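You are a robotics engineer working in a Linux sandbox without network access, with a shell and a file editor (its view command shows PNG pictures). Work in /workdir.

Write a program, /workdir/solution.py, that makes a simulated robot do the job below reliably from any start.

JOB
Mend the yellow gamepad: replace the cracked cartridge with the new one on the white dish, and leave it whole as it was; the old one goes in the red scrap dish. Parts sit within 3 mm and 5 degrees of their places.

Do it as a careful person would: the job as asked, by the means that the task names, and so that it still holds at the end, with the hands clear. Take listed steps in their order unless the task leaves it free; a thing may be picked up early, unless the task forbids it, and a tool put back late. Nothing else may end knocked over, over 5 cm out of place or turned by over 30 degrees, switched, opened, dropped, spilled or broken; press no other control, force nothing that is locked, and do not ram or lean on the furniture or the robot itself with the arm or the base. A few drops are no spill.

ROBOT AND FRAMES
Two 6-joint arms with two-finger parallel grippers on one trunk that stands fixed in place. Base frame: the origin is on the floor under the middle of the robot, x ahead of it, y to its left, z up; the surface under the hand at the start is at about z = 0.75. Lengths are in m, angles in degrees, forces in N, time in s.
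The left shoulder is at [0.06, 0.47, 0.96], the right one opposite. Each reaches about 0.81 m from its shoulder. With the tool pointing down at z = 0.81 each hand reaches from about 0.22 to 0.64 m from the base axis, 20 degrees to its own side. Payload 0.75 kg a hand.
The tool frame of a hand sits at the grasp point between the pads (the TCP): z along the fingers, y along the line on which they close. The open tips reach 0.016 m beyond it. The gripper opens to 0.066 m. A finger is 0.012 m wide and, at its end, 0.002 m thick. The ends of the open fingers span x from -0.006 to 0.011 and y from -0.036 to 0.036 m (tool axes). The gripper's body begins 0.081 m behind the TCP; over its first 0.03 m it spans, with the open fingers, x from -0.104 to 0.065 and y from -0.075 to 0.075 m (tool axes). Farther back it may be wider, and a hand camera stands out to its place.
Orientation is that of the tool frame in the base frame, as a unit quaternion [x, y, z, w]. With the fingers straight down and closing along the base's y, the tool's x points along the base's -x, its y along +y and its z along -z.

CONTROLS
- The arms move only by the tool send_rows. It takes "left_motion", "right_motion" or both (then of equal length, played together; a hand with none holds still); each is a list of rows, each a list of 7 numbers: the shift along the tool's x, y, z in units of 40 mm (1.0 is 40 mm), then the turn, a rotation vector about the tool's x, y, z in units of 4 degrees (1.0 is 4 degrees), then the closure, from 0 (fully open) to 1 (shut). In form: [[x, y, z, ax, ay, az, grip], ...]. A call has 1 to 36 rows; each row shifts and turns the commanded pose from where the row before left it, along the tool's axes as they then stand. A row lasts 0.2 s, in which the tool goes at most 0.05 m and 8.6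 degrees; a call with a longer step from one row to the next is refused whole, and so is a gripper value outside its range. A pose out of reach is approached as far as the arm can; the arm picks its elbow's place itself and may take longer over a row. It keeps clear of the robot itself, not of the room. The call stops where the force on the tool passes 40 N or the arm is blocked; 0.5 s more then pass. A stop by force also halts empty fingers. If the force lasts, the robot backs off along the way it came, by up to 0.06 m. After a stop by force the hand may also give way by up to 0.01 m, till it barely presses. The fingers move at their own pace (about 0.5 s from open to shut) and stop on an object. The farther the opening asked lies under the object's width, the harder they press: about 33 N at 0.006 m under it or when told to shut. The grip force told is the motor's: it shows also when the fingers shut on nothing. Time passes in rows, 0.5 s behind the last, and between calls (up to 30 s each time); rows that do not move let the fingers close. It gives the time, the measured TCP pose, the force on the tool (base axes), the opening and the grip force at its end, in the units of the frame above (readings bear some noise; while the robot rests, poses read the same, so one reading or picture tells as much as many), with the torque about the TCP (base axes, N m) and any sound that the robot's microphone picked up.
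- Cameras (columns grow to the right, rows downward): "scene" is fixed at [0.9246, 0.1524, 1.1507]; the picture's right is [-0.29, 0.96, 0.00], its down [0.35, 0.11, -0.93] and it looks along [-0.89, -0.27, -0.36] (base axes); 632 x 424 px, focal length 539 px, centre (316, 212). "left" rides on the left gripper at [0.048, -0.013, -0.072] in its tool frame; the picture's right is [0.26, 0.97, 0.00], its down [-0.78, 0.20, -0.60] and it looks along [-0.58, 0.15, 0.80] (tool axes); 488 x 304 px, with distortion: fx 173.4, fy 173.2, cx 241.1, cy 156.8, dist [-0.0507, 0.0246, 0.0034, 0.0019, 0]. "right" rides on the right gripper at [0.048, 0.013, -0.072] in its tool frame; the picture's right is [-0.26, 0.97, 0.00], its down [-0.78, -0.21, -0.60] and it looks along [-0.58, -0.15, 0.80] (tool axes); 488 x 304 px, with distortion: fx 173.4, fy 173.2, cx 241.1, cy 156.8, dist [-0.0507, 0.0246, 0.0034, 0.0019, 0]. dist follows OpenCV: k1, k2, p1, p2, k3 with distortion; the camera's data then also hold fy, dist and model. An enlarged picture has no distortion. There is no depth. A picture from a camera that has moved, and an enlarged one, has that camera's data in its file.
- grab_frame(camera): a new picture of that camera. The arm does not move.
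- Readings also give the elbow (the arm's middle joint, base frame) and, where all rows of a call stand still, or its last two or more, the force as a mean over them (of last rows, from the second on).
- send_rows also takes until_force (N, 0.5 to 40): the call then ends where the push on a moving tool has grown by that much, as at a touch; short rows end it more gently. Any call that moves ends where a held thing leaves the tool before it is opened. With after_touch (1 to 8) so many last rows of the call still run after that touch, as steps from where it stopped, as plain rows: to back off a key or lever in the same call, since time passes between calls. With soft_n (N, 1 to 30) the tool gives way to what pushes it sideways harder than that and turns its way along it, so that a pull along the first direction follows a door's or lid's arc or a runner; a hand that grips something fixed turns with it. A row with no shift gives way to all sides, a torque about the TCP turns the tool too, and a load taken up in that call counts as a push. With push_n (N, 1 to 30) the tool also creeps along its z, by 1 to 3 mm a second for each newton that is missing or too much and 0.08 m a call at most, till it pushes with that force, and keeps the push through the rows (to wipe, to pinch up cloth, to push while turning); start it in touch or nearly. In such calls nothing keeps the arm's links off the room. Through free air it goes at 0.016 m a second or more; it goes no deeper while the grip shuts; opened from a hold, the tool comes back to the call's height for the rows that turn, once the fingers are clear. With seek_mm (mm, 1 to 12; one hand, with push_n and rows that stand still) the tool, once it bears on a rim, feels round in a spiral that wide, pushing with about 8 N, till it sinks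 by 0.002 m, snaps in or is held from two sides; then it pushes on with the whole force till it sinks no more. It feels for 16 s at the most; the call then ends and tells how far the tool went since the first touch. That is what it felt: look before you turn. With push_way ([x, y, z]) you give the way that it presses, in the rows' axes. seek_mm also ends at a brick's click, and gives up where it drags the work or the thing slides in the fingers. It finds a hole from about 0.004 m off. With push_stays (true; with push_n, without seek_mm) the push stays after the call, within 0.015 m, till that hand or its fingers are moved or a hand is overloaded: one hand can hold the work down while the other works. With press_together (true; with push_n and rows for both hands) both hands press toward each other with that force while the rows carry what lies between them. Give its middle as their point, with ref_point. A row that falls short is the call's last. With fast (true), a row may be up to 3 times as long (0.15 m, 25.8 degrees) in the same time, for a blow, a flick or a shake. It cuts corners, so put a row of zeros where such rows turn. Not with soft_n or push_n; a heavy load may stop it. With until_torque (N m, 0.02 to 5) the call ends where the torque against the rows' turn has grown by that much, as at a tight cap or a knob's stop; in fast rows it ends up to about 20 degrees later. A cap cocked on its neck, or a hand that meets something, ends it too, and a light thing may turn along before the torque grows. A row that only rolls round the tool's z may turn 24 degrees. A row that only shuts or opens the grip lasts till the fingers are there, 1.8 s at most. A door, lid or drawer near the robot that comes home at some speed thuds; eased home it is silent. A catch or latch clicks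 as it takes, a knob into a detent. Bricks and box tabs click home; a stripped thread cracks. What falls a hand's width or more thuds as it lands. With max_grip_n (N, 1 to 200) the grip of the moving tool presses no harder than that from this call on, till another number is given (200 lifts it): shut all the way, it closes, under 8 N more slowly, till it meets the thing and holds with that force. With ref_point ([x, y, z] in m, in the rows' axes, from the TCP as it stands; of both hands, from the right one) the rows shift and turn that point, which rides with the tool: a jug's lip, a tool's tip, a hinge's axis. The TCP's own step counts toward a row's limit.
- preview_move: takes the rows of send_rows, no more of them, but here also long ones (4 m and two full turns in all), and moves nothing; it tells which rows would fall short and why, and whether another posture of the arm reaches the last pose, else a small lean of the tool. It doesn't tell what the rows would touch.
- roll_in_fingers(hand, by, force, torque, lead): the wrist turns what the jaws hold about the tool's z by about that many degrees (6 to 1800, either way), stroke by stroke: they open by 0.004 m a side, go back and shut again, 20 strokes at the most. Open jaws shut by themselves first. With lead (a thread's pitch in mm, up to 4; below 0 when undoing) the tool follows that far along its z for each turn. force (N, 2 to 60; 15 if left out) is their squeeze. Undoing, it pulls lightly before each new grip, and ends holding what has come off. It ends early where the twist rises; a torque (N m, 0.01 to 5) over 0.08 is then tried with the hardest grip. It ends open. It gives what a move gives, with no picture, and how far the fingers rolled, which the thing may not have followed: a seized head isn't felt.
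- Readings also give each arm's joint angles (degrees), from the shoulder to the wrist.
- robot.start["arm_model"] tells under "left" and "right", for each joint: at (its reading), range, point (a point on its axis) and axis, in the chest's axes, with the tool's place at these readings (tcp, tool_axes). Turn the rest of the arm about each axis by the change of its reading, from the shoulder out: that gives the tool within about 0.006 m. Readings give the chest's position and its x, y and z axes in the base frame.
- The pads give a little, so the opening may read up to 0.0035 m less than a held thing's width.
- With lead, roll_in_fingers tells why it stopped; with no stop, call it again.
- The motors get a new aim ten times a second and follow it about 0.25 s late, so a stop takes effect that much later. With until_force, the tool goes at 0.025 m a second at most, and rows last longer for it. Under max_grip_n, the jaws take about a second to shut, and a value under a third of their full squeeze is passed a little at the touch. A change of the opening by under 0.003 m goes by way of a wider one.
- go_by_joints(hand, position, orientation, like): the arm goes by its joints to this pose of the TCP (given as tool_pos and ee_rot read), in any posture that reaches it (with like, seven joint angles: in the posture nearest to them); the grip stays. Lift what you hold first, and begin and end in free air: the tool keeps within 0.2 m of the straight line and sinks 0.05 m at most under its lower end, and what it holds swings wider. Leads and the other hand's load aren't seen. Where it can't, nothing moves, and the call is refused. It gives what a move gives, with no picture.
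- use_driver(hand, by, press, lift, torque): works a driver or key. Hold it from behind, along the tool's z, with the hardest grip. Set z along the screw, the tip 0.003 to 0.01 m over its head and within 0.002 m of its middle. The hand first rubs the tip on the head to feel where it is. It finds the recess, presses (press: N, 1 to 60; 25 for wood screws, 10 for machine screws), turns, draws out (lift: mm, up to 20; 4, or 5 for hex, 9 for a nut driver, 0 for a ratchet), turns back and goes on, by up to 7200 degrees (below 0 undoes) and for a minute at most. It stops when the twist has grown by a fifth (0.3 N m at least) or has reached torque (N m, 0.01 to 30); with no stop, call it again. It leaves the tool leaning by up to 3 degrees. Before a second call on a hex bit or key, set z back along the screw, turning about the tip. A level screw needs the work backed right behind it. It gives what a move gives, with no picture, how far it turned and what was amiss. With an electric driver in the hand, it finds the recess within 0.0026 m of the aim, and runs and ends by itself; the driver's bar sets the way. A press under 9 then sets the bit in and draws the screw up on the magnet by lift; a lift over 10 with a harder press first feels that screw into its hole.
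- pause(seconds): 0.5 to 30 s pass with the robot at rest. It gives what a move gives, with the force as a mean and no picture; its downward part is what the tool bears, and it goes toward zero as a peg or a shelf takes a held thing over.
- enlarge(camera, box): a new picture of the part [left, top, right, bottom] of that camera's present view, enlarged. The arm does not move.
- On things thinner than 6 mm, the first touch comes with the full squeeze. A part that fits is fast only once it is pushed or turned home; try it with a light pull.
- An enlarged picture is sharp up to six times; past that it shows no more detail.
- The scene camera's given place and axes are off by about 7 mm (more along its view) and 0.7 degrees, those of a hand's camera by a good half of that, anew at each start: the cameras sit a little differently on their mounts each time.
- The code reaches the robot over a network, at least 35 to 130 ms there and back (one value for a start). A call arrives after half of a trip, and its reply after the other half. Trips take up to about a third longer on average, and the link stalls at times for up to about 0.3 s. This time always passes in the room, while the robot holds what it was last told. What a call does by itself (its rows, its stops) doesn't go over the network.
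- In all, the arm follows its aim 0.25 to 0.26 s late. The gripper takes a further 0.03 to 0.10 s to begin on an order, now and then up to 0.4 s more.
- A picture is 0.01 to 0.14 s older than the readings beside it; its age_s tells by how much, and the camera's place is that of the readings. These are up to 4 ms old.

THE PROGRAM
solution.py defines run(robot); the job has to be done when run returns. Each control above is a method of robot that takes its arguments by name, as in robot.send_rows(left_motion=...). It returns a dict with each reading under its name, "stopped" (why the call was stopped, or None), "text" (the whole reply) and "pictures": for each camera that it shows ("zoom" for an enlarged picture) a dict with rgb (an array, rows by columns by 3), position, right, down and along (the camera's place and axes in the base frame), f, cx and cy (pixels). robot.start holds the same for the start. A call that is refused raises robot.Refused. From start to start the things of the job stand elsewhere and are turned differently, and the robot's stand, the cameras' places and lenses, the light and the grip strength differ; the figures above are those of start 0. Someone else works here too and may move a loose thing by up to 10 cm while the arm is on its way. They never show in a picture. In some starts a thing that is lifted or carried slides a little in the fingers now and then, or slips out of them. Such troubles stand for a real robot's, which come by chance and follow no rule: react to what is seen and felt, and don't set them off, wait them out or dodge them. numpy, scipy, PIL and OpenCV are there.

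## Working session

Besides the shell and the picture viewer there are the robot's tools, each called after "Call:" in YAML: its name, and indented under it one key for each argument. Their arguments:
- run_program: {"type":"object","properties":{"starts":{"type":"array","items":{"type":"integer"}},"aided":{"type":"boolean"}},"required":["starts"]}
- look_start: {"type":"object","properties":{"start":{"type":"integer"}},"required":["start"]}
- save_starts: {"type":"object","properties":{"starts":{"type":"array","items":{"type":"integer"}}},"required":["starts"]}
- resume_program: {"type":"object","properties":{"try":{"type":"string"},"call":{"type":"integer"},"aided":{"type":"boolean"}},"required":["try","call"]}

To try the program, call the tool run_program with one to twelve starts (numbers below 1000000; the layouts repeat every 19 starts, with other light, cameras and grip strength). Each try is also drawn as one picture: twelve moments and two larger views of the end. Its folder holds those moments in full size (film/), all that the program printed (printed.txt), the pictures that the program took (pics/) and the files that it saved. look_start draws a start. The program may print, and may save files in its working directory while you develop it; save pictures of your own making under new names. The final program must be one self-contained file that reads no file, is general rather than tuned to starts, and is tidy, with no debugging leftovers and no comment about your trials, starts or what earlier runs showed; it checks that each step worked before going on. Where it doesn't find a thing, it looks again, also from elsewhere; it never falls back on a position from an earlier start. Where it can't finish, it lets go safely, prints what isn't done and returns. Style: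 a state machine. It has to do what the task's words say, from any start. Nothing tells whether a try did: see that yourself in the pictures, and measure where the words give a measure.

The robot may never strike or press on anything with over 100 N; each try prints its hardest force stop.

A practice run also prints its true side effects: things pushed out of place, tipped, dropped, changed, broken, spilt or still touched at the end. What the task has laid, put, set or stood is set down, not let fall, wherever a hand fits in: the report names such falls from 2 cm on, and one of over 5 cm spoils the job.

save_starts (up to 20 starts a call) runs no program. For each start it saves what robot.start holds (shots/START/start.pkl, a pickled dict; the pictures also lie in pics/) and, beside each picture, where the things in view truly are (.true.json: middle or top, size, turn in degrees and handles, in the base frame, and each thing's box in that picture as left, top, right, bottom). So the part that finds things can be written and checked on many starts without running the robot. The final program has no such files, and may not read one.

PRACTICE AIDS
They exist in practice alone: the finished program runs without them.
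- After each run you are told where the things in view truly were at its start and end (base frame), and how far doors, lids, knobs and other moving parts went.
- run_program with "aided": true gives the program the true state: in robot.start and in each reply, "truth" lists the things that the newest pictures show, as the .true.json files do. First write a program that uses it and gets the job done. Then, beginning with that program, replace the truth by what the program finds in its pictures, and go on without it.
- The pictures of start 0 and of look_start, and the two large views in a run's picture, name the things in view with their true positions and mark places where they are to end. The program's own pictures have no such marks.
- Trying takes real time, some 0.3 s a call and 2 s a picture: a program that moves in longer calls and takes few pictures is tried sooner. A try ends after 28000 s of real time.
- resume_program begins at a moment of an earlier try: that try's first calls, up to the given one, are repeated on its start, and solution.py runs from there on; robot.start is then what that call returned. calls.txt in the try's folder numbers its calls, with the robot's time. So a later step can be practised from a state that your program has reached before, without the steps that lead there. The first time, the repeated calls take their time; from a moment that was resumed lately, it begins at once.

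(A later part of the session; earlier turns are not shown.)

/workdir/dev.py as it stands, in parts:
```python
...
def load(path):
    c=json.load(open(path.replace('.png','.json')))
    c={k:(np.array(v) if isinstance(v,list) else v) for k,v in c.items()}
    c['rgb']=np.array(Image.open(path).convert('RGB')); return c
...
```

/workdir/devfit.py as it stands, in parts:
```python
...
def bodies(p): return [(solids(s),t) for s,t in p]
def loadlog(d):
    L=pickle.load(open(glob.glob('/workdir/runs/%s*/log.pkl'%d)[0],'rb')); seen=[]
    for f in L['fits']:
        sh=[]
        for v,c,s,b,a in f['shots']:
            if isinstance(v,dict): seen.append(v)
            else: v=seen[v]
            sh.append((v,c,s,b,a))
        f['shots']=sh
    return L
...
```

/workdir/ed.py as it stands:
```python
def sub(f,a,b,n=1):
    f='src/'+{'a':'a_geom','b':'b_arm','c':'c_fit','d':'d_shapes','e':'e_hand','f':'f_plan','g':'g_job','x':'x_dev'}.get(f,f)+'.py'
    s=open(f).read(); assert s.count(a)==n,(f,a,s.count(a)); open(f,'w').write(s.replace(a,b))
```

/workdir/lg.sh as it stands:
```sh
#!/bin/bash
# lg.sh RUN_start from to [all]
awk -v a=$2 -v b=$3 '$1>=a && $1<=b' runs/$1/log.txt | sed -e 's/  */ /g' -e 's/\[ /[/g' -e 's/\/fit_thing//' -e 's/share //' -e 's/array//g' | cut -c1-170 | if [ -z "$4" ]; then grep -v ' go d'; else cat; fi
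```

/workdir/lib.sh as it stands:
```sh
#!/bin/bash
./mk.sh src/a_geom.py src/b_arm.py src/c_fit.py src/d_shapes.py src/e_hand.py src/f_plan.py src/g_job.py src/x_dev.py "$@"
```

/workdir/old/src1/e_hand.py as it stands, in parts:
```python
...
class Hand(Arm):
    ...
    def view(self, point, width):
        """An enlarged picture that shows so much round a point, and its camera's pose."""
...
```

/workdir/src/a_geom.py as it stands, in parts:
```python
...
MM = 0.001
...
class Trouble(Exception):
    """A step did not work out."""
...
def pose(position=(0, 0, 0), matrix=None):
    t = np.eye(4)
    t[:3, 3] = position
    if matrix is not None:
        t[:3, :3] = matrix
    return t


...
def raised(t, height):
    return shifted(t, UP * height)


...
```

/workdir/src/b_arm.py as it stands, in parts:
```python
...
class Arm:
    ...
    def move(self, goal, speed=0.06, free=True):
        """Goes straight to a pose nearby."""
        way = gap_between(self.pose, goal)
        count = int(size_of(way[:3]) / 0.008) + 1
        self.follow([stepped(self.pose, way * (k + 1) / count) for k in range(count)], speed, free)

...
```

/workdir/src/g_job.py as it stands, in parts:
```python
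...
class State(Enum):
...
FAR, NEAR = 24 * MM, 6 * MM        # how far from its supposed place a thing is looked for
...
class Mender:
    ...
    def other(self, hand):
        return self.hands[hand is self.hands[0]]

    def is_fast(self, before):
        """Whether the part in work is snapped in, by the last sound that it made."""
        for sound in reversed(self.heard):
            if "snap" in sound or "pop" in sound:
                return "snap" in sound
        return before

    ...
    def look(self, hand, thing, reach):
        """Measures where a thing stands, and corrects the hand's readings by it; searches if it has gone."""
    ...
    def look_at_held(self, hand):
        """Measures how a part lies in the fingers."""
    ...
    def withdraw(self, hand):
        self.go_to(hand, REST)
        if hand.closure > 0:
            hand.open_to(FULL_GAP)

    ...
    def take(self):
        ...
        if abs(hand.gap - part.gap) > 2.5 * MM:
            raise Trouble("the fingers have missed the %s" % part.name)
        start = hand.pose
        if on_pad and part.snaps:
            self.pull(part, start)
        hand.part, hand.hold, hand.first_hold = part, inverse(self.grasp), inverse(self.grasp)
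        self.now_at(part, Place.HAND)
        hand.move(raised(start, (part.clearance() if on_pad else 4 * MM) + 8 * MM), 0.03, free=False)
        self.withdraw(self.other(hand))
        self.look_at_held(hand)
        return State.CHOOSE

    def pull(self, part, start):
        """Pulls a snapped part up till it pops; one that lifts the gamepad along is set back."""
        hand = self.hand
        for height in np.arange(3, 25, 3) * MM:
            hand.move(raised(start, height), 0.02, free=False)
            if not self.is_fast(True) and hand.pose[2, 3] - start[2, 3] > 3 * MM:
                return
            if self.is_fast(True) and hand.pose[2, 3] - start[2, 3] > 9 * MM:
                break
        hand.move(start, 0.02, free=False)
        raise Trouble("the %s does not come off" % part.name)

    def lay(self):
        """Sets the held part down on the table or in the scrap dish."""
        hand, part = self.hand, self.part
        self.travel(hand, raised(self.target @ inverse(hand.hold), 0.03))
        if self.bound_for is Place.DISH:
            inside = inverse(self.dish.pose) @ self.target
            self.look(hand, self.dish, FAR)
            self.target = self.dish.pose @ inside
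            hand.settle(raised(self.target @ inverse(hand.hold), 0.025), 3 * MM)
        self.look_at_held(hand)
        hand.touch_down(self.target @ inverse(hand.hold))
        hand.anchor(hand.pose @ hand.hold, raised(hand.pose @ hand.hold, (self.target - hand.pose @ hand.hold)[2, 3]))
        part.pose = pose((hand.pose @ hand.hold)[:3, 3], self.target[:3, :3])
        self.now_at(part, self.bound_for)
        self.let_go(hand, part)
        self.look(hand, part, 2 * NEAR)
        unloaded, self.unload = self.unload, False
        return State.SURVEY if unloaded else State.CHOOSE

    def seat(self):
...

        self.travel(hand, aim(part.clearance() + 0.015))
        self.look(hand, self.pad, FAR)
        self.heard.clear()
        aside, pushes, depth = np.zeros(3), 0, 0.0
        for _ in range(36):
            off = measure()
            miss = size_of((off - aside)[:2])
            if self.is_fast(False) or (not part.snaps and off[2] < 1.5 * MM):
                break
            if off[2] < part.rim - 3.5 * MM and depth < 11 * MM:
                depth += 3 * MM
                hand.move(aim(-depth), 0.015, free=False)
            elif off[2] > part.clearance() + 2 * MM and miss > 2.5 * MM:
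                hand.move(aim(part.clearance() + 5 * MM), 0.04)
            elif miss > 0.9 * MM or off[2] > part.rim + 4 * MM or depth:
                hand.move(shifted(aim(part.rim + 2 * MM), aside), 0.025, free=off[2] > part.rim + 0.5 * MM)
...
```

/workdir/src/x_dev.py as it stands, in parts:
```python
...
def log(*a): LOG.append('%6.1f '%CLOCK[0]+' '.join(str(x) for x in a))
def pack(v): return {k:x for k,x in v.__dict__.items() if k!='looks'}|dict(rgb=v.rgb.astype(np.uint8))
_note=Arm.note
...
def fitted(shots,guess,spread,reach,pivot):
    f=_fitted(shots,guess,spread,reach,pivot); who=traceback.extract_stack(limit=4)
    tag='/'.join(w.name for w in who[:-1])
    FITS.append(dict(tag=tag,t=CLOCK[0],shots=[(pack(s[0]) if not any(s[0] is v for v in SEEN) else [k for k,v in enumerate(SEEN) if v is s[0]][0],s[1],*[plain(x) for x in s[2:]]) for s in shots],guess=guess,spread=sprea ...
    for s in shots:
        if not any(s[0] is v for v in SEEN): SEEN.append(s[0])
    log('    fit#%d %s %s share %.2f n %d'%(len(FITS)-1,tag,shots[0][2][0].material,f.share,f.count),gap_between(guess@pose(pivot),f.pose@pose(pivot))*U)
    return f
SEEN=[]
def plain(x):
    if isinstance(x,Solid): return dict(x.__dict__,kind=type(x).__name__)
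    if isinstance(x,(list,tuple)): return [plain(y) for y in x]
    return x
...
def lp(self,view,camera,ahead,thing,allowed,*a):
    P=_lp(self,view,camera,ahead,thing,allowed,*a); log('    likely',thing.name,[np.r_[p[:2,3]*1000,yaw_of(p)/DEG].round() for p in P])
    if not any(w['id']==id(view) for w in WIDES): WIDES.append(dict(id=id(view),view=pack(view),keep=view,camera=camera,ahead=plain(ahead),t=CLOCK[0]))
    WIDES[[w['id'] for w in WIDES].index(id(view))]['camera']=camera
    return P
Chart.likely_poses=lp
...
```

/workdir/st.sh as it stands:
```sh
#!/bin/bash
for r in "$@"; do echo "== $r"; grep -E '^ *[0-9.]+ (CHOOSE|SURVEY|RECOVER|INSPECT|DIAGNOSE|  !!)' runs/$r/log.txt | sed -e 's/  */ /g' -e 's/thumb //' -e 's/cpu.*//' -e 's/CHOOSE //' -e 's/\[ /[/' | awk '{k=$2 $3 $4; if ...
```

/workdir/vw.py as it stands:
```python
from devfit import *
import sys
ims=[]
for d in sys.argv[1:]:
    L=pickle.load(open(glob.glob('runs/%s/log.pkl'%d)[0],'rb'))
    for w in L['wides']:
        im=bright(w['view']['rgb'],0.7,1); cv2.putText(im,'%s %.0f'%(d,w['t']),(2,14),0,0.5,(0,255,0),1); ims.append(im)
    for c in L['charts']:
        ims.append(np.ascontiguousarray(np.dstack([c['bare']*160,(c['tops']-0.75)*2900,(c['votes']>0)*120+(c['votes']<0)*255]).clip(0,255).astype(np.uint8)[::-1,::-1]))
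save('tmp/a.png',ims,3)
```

Call:
run_program:
  starts: [102,104,105,106,107,108,109,111,112,113]

```text
start 102: the program ran to its end; ended at 479 s after 346 calls; force stops 0; side effects: none; picture: runs/036_start102/film.png
truly, at the start (base frame, m): yellow gamepad middle [0.376, -0.094, 0.765], turned -74.0 degrees; cartridge middle [0.421, -0.29, 0.764], turned 18.0 degrees; stick cover middle [0.381, -0.092, 0.781], turned -74.0 degrees; thumb grip middle [0.375, -0.071, 0.796], turned -74.0 degrees; thumb grip middle [0.387, -0.113, 0.796], turned -74.0 degrees; red scrap dish top [0.516, -0.089, 0.754], turned 75.0 degrees; red scrap dish middle [0.516, -0.089, 0.758], turned 75.0 degrees; white dish middle [0.498, -0.188, 0.754], turned -90.0 degrees; service card middle [0.569, -0.225, 0.79], turned -90.0 degrees; kitchen scale tare button middle [0.624, -0.135, 0.769], slid to -0.0 (shut 0.0, open 0.002); cordless soldering iron middle [0.628, -0.333, 0.762], turned -90.0 degrees; soldering tray middle [0.665, -0.34, 0.757], turned -90.0 degrees; kitchen scale middle [0.71, -0.08, 0.759], turned -90.0 degrees; green circuit board middle [0.692, -0.39, 0.756], turned -90.0 degrees
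truly, at the end (base frame, m): yellow gamepad middle [0.379, -0.088, 0.765], turned -73.0 degrees; stick cover middle [0.384, -0.086, 0.781], turned -73.0 degrees; thumb grip middle [0.378, -0.065, 0.796], turned -73.0 degrees; thumb grip middle [0.39, -0.108, 0.796], turned -75.0 degrees; cracked cartridge middle [0.519, -0.089, 0.768], turned 16.0 degrees; red scrap dish top [0.516, -0.089, 0.754], turned 75.0 degrees; white dish middle [0.498, -0.188, 0.754], turned -90.0 degrees; service card middle [0.569, -0.225, 0.79], turned -90.0 degrees; cordless soldering iron middle [0.628, -0.333, 0.762], turned -90.0 degrees; red scrap dish middle [0.516, -0.089, 0.758], turned 75.0 degrees; kitchen scale tare button middle [0.624, -0.135, 0.769], slid to -0.0 (shut 0.0, open 0.002); soldering tray middle [0.665, -0.34, 0.757], turned -90.0 degrees; green circuit board middle [0.692, -0.39, 0.756], turned -90.0 degrees
truly, parts that move: kitchen scale tare button slides from 0 (shut) to 2 (open) mm: -0 at the start, -0 to -0 on the way, -0 at the end
t 478.9 cpu 79 fits 124

start 104: the program ran to its end; ended at 528 s after 381 calls; force stops 0; side effects: none; picture: runs/036_start104/film.png
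truly, at the start (base frame, m): yellow gamepad middle [0.391, -0.092, 0.765], turned -98.0 degrees; cartridge middle [0.371, 0.035, 0.764], turned -92.0 degrees; stick cover middle [0.397, -0.093, 0.781], turned -98.0 degrees; thumb grip middle [0.4, -0.071, 0.796], turned -98.0 degrees; thumb grip middle [0.394, -0.115, 0.796], turned -98.0 degrees; red scrap dish top [0.517, -0.004, 0.754], turned -149.0 degrees; iron's power key middle [0.628, -0.284, 0.772], slid to -0.0 (shut 0.0, open 0.002); red scrap dish middle [0.517, -0.004, 0.758], turned -149.0 degrees; cordless soldering iron middle [0.628, -0.283, 0.762], turned -90.0 degrees; service card middle [0.569, -0.175, 0.79], turned -90.0 degrees; soldering tray middle [0.665, -0.29, 0.757], turned -90.0 degrees; green circuit board middle [0.692, -0.34, 0.756], turned -90.0 degrees; white dish middle [0.498, -0.138, 0.754], turned -90.0 degrees; kitchen scale tare button middle [0.624, -0.085, 0.769], slid to -0.0 (shut 0.0, open 0.002); blue circuit board middle [0.785, -0.31, 0.753], turned -90.0 degrees; solder reel middle [0.779, -0.228, 0.762], turned -130.0 degrees
truly, at the end (base frame, m): yellow gamepad middle [0.392, -0.092, 0.765], turned -98.0 degrees; cartridge middle [0.401, -0.071, 0.783], turned -98.0 degrees; cartridge middle [0.371, 0.035, 0.764], turned -92.0 degrees; stick cover middle [0.397, -0.093, 0.781], turned -98.0 degrees; thumb grip middle [0.451, -0.286, 0.758], turned -98.0 degrees; thumb grip middle [0.468, -0.229, 0.758], turned -98.0 degrees; cracked cartridge middle [0.395, -0.114, 0.783], turned -98.0 degrees; red scrap dish top [0.517, -0.004, 0.754], turned -149.0 degrees; service card middle [0.569, -0.175, 0.79], turned -90.0 degrees; white dish middle [0.498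, -0.138, 0.754], turned -90.0 degrees; cordless soldering iron middle [0.628, -0.283, 0.762], turned -90.0 degrees; soldering tray middle [0.665, -0.29, 0.757], turned -90.0 degrees; green circuit board middle [0.692, -0.34, 0.756], turned -90.0 degrees; kitchen scale tare button middle [0.624, -0.085, 0.769], slid to -0.0 (shut 0.0, open 0.002)
truly, parts that move: iron's power key slides from 0 (shut) to 2 (open) mm: -0 at the start, -0 to -0 on the way, -0 at the end; kitchen scale tare button slides from 0 (shut) to 2 (open) mm: -0 at the start, -0 to -0 on the way, -0 at the end
Trouble in TAKE: the cover does not come off
Trouble in TAKE: the cover does not come off
Trouble in TAKE: the cover does not come off
Trouble in TAKE: the cover does not come off
Not done: cover to the table; cracked cartridge to the dish; new cartridge to the pad.
t 527.7 cpu 76 fits 114

start 105: the program ran to its end; ended at 469 s after 347 calls; force stops 0; side effects: none; picture: runs/036_start105/film.png
truly, at the start (base frame, m): yellow gamepad middle [0.335, -0.177, 0.765], turned -98.0 degrees; cartridge middle [0.436, -0.084, 0.764], turned -102.0 degrees; stick cover middle [0.34, -0.178, 0.781], turned -98.0 degrees; thumb grip middle [0.344, -0.156, 0.796], turned -98.0 degrees; thumb grip middle [0.337, -0.2, 0.796], turned -98.0 degrees; red scrap dish top [0.369, -0.007, 0.754], turned -15.0 degrees; red scrap dish middle [0.369, -0.007, 0.758], turned -15.0 degrees; white dish middle [0.448, -0.188, 0.754], turned -90.0 degrees; kitchen scale tare button middle [0.574, -0.135, 0.769], slid to -0.0 (shut 0.0, open 0.002); service card middle [0.519, -0.225, 0.79], turned -90.0 degrees; kitchen scale middle [0.66, -0.08, 0.759], turned -90.0 degrees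; iron's power key middle [0.578, -0.334, 0.772], slid to -0.0 (shut 0.0, open 0.002); cordless soldering iron middle [0.578, -0.333, 0.762], turned -90.0 degrees; soldering tray middle [0.615, -0.34, 0.757], turned -90.0 degrees; green circuit board middle [0.642, -0.39, 0.756], turned -90.0 degrees
truly, at the end (base frame, m): yellow gamepad middle [0.333, -0.172, 0.765], turned -98.0 degrees; cartridge middle [0.335, -0.195, 0.783], turned -98.0 degrees; stick cover middle [0.338, -0.173, 0.781], turned -98.0 degrees; thumb grip middle [0.341, -0.151, 0.796], turned -98.0 degrees; thumb grip middle [0.335, -0.195, 0.796], turned -98.0 degrees; cracked cartridge middle [0.37, -0.004, 0.768], turned -90.0 degrees; red scrap dish top [0.369, -0.007, 0.754], turned -15.0 degrees; service card middle [0.519, -0.225, 0.79], turned -90.0 degrees; white dish middle [0.448, -0.188, 0.754], turned -90.0 degrees; iron's power key middle [0.578, -0.334, 0.772], slid to -0.0 (shut 0.0, open 0.002); cordless soldering iron middle [0.578, -0.333, 0.762], turned -90.0 degrees; kitchen scale tare button middle [0.574, -0.135, 0.769], slid to -0.0 (shut 0.0, open 0.002); soldering tray middle [0.615, -0.34, 0.757], turned -90.0 degrees; green circuit board middle [0.642, -0.39, 0.756], turned -90.0 degrees; red scrap dish middle [0.369, -0.007, 0.758], turned -15.0 degrees
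truly, parts that move: kitchen scale tare button slides from 0 (shut) to 2 (open) mm: -0 at the start, -0 to -0 on the way, -0 at the end; iron's power key slides from 0 (shut) to 2 (open) mm: -0 at the start, -0 to -0 on the way, -0 at the end
t 468.7 cpu 74 fits 132

start 106: the simulator could not run this start; take another

start 107: the program ran to its end; ended at 492 s after 368 calls; force stops 0; side effects: none; picture: runs/036_start107/film.png
truly, at the start (base frame, m): yellow gamepad middle [0.43, 0.004, 0.765], turned -83.0 degrees; cartridge middle [0.494, -0.186, 0.764], turned -8.0 degrees; stick cover middle [0.435, 0.004, 0.781], turned -83.0 degrees; thumb grip middle [0.433, 0.026, 0.796], turned -83.0 degrees; thumb grip middle [0.438, -0.017, 0.796], turned -83.0 degrees; red scrap dish top [0.565, 0.072, 0.754], turned -90.0 degrees; red scrap dish middle [0.565, 0.072, 0.758], turned -90.0 degrees; white dish middle [0.548, -0.088, 0.754], turned -90.0 degrees; service card middle [0.619, -0.125, 0.79], turned -90.0 degrees; kitchen scale tare button middle [0.674, -0.035, 0.769], slid to -0.0 (shut 0.0, open 0.002)
truly, at the end (base frame, m): yellow gamepad middle [0.43, 0.006, 0.765], turned -84.0 degrees; cartridge middle [0.438, -0.015, 0.783], turned 6.0 degrees; stick cover middle [0.435, 0.007, 0.781], turned -84.0 degrees; thumb grip middle [0.433, 0.029, 0.796], turned -84.0 degrees; thumb grip middle [0.438, -0.015, 0.796], turned -84.0 degrees; cracked cartridge middle [0.565, 0.069, 0.768], turned -61.0 degrees; red scrap dish top [0.565, 0.072, 0.754], turned -90.0 degrees; white dish middle [0.548, -0.088, 0.754], turned -90.0 degrees; service card middle [0.619, -0.125, 0.79], turned -90.0 degrees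; iron's power key middle [0.678, -0.234, 0.772], slid to -0.0 (shut 0.0, open 0.002); red scrap dish middle [0.565, 0.072, 0.758], turned -90.0 degrees; cordless soldering iron middle [0.678, -0.233, 0.762], turned -90.0 degrees
truly, parts that move: kitchen scale tare button slides from 0 (shut) to 2 (open) mm: -0 at the start, -0 to -0 on the way, -0 at the end; iron's power key slides from 0 (shut) to 2 (open) mm: -0 at the start, -0 to -0 on the way, -0 at the end
t 492.4 cpu 77 fits 156

start 108: the simulator could not run this start; take another

start 109: the simulator could not run this start; take another

start 111: the simulator could not run this start; take another

start 112: the simulator could not run this start; take another

start 113: the program ran to its end; ended at 486 s after 387 calls; force stops 0; side effects: none; picture: runs/036_start113/film.png
truly, at the start (base frame, m): yellow gamepad middle [0.381, 0.025, 0.765], turned -107.0 degrees; cartridge middle [0.456, -0.202, 0.764], turned 77.0 degrees; stick cover middle [0.386, 0.023, 0.781], turned -107.0 degrees; thumb grip middle [0.393, 0.044, 0.796], turned -107.0 degrees; thumb grip middle [0.38, 0.002, 0.796], turned -107.0 degrees; red scrap dish top [0.515, 0.072, 0.754], turned -90.0 degrees; white dish middle [0.498, -0.088, 0.754], turned -90.0 degrees; service card middle [0.569, -0.125, 0.79], turned -90.0 degrees; red scrap dish middle [0.515, 0.072, 0.758], turned -90.0 degrees; kitchen scale tare button middle [0.624, -0.035, 0.769], slid to -0.0 (shut 0.0, open 0.002); cordless soldering iron middle [0.628, -0.233, 0.762], turned -90.0 degrees; iron's power key middle [0.628, -0.234, 0.772], slid to -0.0 (shut 0.0, open 0.002); soldering tray middle [0.665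, -0.24, 0.757], turned -90.0 degrees
truly, at the end (base frame, m): yellow gamepad middle [0.381, 0.024, 0.765], turned -107.0 degrees; cartridge middle [0.38, 0.002, 0.783], turned 73.0 degrees; stick cover middle [0.386, 0.022, 0.781], turned -107.0 degrees; thumb grip middle [0.392, 0.044, 0.796], turned -108.0 degrees; thumb grip middle [0.38, 0.001, 0.796], turned -106.0 degrees; cracked cartridge middle [0.514, 0.07, 0.768], turned -75.0 degrees; red scrap dish top [0.515, 0.072, 0.754], turned -90.0 degrees; iron's power key middle [0.628, -0.234, 0.772], slid to -0.0 (shut 0.0, open 0.002); service card middle [0.569, -0.125, 0.79], turned -90.0 degrees; white dish middle [0.498, -0.088, 0.754], turned -90.0 degrees; cordless soldering iron middle [0.628, -0.233, 0.762], turned -90.0 degrees; red scrap dish middle [0.515, 0.072, 0.758], turned -90.0 degrees; soldering tray middle [0.665, -0.24, 0.757], turned -90.0 degrees; green circuit board middle [0.692, -0.29, 0.756], turned -90.0 degrees
truly, parts that move: kitchen scale tare button slides from 0 (shut) to 2 (open) mm: -0 at the start, -0 to -0 on the way, -0 at the end; iron's power key slides from 0 (shut) to 2 (open) mm: -0 at the start, -0 to -0 on the way, -0 at the end
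t 486.5 cpu 76 fits 154
```

```bash
cd /workdir; free -m; df -h . | tail -1; du -sh runs; ls -d runs/036*; du -sh runs/036_start102; ls runs/036_start106 2>/dev/null; N=40 ./st.sh 036_start104; ./lg.sh 036_start104 175 240 | tail -16
```

```text
               total        used        free      shared  buff/cache   available
Mem:            3987         399        3246          13         588        3587
Swap:              0           0           0
/dev/vda        252G  4.0G   78G   5% /
2.6G	runs
runs/036_start102
runs/036_start104
runs/036_start105
runs/036_start106
runs/036_start107
runs/036_start108
runs/036_start109
runs/036_start111
runs/036_start112
runs/036_start113
87M	runs/036_start102
pics
printed.txt
solution.py
== 036_start104
 0.0 SURVEY 
 40.1 grip TABLE right turn 180 lean 20 to [470. -230. 750.] -98 helper 
 160.0 cover TABLE right turn 180 lean 20 to [390. -250. 750.] -98 helper 
 200.7 !! Trouble the cover does not come off
 200.7 RECOVER cover right
 207.7 SURVEY cover right
 250.6 cover TABLE right turn 180 lean 20 to [390. -250. 750.] -96 helper 
 290.1 !! Trouble the cover does not come off
 290.1 RECOVER cover right
 297.3 SURVEY cover right
 351.2 cover TABLE right turn 180 lean 28 to [390. -250. 750.] -97 helper 
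 394.4 !! Trouble the cover does not come off
 394.4 RECOVER cover right
 402.6 SURVEY cover right
 458.2 cover TABLE right turn 180 lean 35 to [390. -250. 750.] -97 helper 
 505.0 !! Trouble the cover does not come off
 505.0 RECOVER cover right
 228.3 fit#42 survey/search yellow 0.13 n 22 [3. 8.6 18. -0.6 5.9 -0.7]
 228.3 likely scrap dish [([515., 2., 23.])]
 228.3 fit#43 survey/search red 0.85 n 110 [1.1 -8.8 -5.3 -0. 0. 10.1]
 228.3 likely thumb grip []
 228.3 likely thumb grip []
 228.3 likely new cartridge [([370., 40., 0.])]
 228.3 fit#44 survey/search teal 0.85 n 65 [-0.2 -6.7 -0.2 -0. 0. -1.5]
 228.3 likely gamepad [([408., -90., -98.])]
 228.3 fit#45 survey/search yellow 0.95 n 290 [-0.5 0.7 6.2 0.6 0.4 -2.2]
 228.3 likely thumb grip [([292., -160., 0.]), ([295., -258., 0.]), ([442., -138., 0.])]
 228.3 fit#46 survey/search black 0.14 n 5 [4.7 -5.8 -0.2 0. -0. -0. ]
 228.3 fit#47 survey/search black 0.24 n 9 [3.2 5.5 0.1 0. -0. 0. ]
 228.3 fit#48 survey/search black 0.21 n 8 [-3.7 -2.7 -0.1 -0. -0. 0. ]
 228.3 likely thumb grip [([452., -285., 0.]), ([295., -168., 0.]), ([295., -258., 0.])]
 228.3 fit#49 survey/search black 1.00 n 37 [1.5 -0.5 -4.1 0. -0. 0. ]
 238.6 fit#50 g/survey/calibrate black 0.50 n 131 [4.2 1.2 -7.5 -0.2 -0.3 0.1]
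```

```bash
cd /workdir && ./lg.sh 036_start104 175 201 | tail -13; ./lg.sh 036_start104 485 505 | tail -9; cat runs/036_start106/printed.txt | head; ls runs/036_start106/pics | wc -l; ls runs/036_start108/pics | wc -l; ls runs/036_start111/pics | wc -l;  du -sh runs/036_start102/*; cat > pulls.py <<'EOF'
import sys,re,glob
for f in sorted(glob.glob('runs/%s*/log.txt'%sys.argv[1])):
    L=open(f).read().split('\n'); out=[]
    for i,l in enumerate(L):
        if 'press moved' in l:
            seq=[]
            for m in L[i+1:]:
                if 'look_at_held' in m or '!!' in m: break
                if 'HEARD' in m: seq.append(m.split('HEARD')[1].strip()[2:5])
                if ' GO d' in m:
                    v=re.findall(r'\[([^\]]*)\]',m); seq.append('%s/%s'%(v[1].split()[2],v[2].split()[2]))
            out.append(' '.join(seq[:-1]))
    print(f[5:-8],' | '.join(out))
EOF
python pulls.py 035; python pulls.py 036
```

```text
 176.9 l GO d [0.2 -0. -1.1] err [-0.7 0.2 -0.6] F [0.5 -1.2 -0.2] gap 0.0
 178.4 l GO d [0.7 -0.2 -2.4] err [-1. -0.6 2.4] F [-1.4 2.2 2.4] gap 0.0
 180.2 press moved [0.3 -0.1 -0.1 -0.4 -0. 0.4] F [3.8 -4.1 26.5]
 182.1 fit#36 take/look yellow 0.97 n 266 [0.8 0.1 0.4 0.1 0.2 0.1]
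 185.6 fit#37 take/look yellow 0.91 n 223 [0.2 0.2 0.4 0.5 0. 0. ]
 192.1 r GO d [0. 0. 3.] err [-0.4 0.1 -1.7] F [4.7 2.5 -0.8] gap 28.9
 193.7 r GO d [0.4 -0.1 4.7] err [-1.2 -0.4 -3.6] F [1.1 1. -1.5] gap 28.9
 195.4 r GO d [1.2 0.4 6.6] err [-1.5 -0.8 -4.4] F [0.2 0.5 -1.6] gap 28.9
 197.0 r GO d [1.5 0.8 7.4] err [-1.7 -1.1 -4.8] F [0. 0.8 -1.8] gap 28.9
 198.8 r GO d [1.7 1.1 7.8] err [-0.8 -0.3 -3.5] F [2.8 2.5 -1.2] gap 28.9
 200.7 r GO d [0.8 0.3 -11.5] err [0.1 0.6 0.1] F [0.4 0.1 0.3] gap 28.9
 200.7 !! Trouble the cover does not come off
 200.7 RECOVER cover right
 489.9 fit#113 take/look yellow 0.92 n 237 [-0. -0.3 -0.1 -0.2 -0.1 -0. ]
 497.2 r GO d [0. 0. 3.] err [-0.3 -1.1 -2.1] F [-0.3 0.6 -1.2] gap 28.9
 499.2 r GO d [0.3 1.1 5.1] err [0.7 -0.2 -1.8] F [2.3 1.6 -1.1] gap 28.9
 501.1 r GO d [-0.7 0.2 4.8] err [0.3 -1.1 -3.1] F [1.8 1.2 -1.7] gap 28.9
 502.9 r GO d [-0.3 1.1 6.1] err [1.1 0.8 -1.4] F [0.8 0.2 -0.7] gap 28.9
 505.0 HEARD ['snap']
 505.0 r GO d [-1.1 -0.8 -10.6] err [0.7 0.5 -0.6] F [-1.1 0.2 -1.3] gap 28.9
 505.0 !! Trouble the cover does not come off
 505.0 RECOVER cover right
172
170
152
8.0K	runs/036_start102/calls.txt
2.0M	runs/036_start102/film
1.2M	runs/036_start102/film.png
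59M	runs/036_start102/log.pkl
28K	runs/036_start102/log.txt
25M	runs/036_start102/pics
4.0K	runs/036_start102/printed.txt
76K	runs/036_start102/solution.py
035_start0 pop -1.7/-1.3 -4.6/-1.4 -7.6/-1.4 -5.1/-1.2 | pop -0.7/-1.3 -2.1/-2. | pop -0.9/-1.6 -1./-1.3
035_start1 pop -3./-0.8 -6.1/-1.7 -4.2/-1.6 | pop 0.5/0.1 | pop 0.1/-1.6
035_start8 pop -1.4/0.1 -2.8/-1.8 | pop -1.4/-1. -1.2/-1.6 | pop -1.1/-1.7 -1.2/-2.1
036_start102 pop -1.4/-1.6 -1.9/-1.6 | pop -0.5/-1.4 -2./-1.6 | pop -0.4/-1. -1.2/-1.7
036_start104 pop -0.6/-0.3 -4.9/-1.5 -5.5/-3.6 | pop -2.8/-0.3 -3.7/-2.9 pop -4.6/-2.6 | -1.7/-0.8 -3.6/-1.5 -4.4/-1.6 -4.8/-1.8 -3.5/-1.2 | -1.5/0. -4./-1.4 -4.4/-1.3 -3.2/-1.8 -3.5/-2. | -1.5/-0.7 -3.5/-1.1 -3.2/-1.2 -2.9/-1.6 | -2.1/-1.2 -1.8/-1.1 -3.1/-1.7 -1.4/-0.7 sna
036_start105 pop 0.4/-1. | -2.4/-2.2 pop -2.9/0.6 | pop 0.9/-1.7
036_start107 pop -1.3/-2. 1./-0.6 | pop 1.2/-0.1 | pop -2.1/-1.4 sna -5.9/-6.6 pop -3.7/-1.3
036_start113 pop -0.3/-0.8 -2.3/-0.9 | pop -2.3/-0.8 -6.4/-1.8 -1./0.1 | pop -2.7/-0.7 -4.4/0.4 -5./-0.5
```

```bash
cd /workdir && python - <<'EOF'
from ed import sub
sub('x',"def pack(v): return {k:x for k,x in v.__dict__.items() if k!='looks'}|dict(rgb=v.rgb.astype(np.uint8))",
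"""def pack(v): return {k:x for k,x in v.__dict__.items() if k!='looks'}|dict(rgb=cv2.imencode('.jpg',v.rgb.astype(np.uint8),[cv2.IMWRITE_JPEG_QUALITY,98,cv2.IMWRITE_JPEG_SAMPLING_FACTOR,cv2.IMWRITE_JPEG_SAMPLING_FACTOR_444])[1])
def number(v):
    if hasattr(v,'nr'): return v.nr
    v.nr=len(SEEN); SEEN.append(0); return pack(v)""")
sub('x',"(pack(s[0]) if not any(s[0] is v for v in SEEN) else [k for k,v in enumerate(SEEN) if v is s[0]][0],s[1],*[plain(x) for x in s[2:]])","(number(s[0]),s[1],*[plain(x) for x in s[2:]])")
sub('x',"""    for s in shots:
        if not any(s[0] is v for v in SEEN): SEEN.append(s[0])
""","")
sub('x',"""    if not any(w['id']==id(view) for w in WIDES): WIDES.append(dict(id=id(view),view=pack(view),keep=view,camera=camera,ahead=plain(ahead),t=CLOCK[0]))
    WIDES[[w['id'] for w in WIDES].index(id(view))]['camera']=camera
""","""    if not hasattr(view,'wide'): view.wide=len(WIDES); WIDES.append(dict(view=pack(view),camera=camera,ahead=plain(ahead),t=CLOCK[0]))
    WIDES[view.wide]['camera']=camera
""")
s=open('devfit.py').read()
s=s.replace("""    for f in L['fits']:
        sh=[]""","""    for v in [w['view'] for w in L['wides']]+[s[0] for f in L['fits'] for s in f['shots'] if isinstance(s[0],dict)]:
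        if v['rgb'].ndim<3: v['rgb']=cv2.imdecode(v['rgb'],1)
    for f in L['fits']:
        sh=[]""")
open('devfit.py','w').write(s)
s=open('vw.py').read().replace("pickle.load(open(glob.glob('runs/%s/log.pkl'%d)[0],'rb'))","loadlog(d)"); open('vw.py','w').write(s)
s=open('src/g_job.py').read()
a=s.index('    def pull(self, part, start):'); b=s.index('    def lay(self):')
s=s[:a]+'''    def pull(self, part, start):
        """Pulls a snapped part up, harder step by step, till the hand rises."""
        hand = self.hand
        for height in np.arange(3, 25, 3) * MM:
            hand.move(raised(start, height), 0.02, free=False)
            if hand.pose[2, 3] - start[2, 3] > (3 if not self.is_fast(True) else 8) * MM:
                return
        hand.move(start, 0.02, free=False)
        raise Trouble("the %s does not come off" % part.name)

'''+s[b:]
open('src/g_job.py','w').write(s)
sub('g','''        self.withdraw(self.other(hand))
        self.look_at_held(hand)
        return State.CHOOSE''','''        self.look_at_held(hand)
        if on_pad:
            self.look(hand, self.pad, 2 * NEAR)
        return State.CHOOSE''')
sub('g','if self.is_fast(False) or (not part.snaps and off[2] < 1.5 * MM):','if (self.is_fast(False) and off[2] < 3 * MM) or (not part.snaps and off[2] < 1.5 * MM):')
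EOF
grep -h 'look_at_held' runs/03[3-6]*/log.txt >/dev/null; python - <<'EOF'
import glob,re,numpy as np
for f in sorted(glob.glob('/workdir/runs/03[2-6]*/log.txt')):
    o=[]
    for l in open(f):
        if 'look_at_held' in l and 'take/' not in l:
            v=np.array(re.findall(r'\[([^\]]*)\]',l)[0].split(),float)
            if np.abs(v[:3]).max()>1.0 or np.abs(v[3:]).max()>2: o.append((l.split()[0],l.split()[3],v.tolist()))
    if o: print(f[14:-8],o[:5])
EOF
rm -f runs/0[0-2]*/log.pkl runs/033*/log.pkl; ./lib.sh
```

```text
032_start3 [('469.8', 'black', [-1.1, 0.1, 2.0, -0.0, 1.9, 0.0]), ('469.8', 'black', [-1.1, 0.1, 2.0, -0.0, 1.9, 0.0])]
033_start15 [('165.7', 'black', [0.5, -0.1, 2.9, 0.1, 0.5, 0.0])]
033_start4 [('483.7', 'black', [-0.9, -0.2, 1.5, -0.1, 2.3, -0.0]), ('492.1', 'black', [0.8, 0.1, -1.3, -0.1, -1.7, -0.0]), ('512.5', 'black', [-1.6, -0.3, 2.6, -0.1, 3.2, -0.0]), ('514.6', 'black', [1.5, 0.2, -2.5, -0.0, -3.4, -0.0])]
035_start0 [('373.3', 'black', [0.0, -0.0, -0.0, -0.0, 2.1, -0.0])]
035_start8 [('150.8', 'black', [0.3, -0.0, 5.5, 0.0, 1.5, -0.0]), ('389.6', 'black', [-0.2, 0.0, -0.1, -0.0, -2.1, 0.0]), ('391.7', 'black', [-0.0, -0.0, -0.1, -0.0, -2.9, -0.0])]
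036_start102 [('443.1', 'black', [0.1, 0.0, -0.1, -0.0, -2.3, -0.0]), ('446.3', 'black', [0.0, 0.0, -0.0, -0.0, -2.3, -0.0]), ('452.1', 'black', [0.1, 0.1, -0.1, 0.0, -2.2, -0.0])]
036_start105 [('281.6', 'teal', [-1.0, 0.0, 2.6, 0.0, -0.9, -0.0])]
1612 solution.py
```

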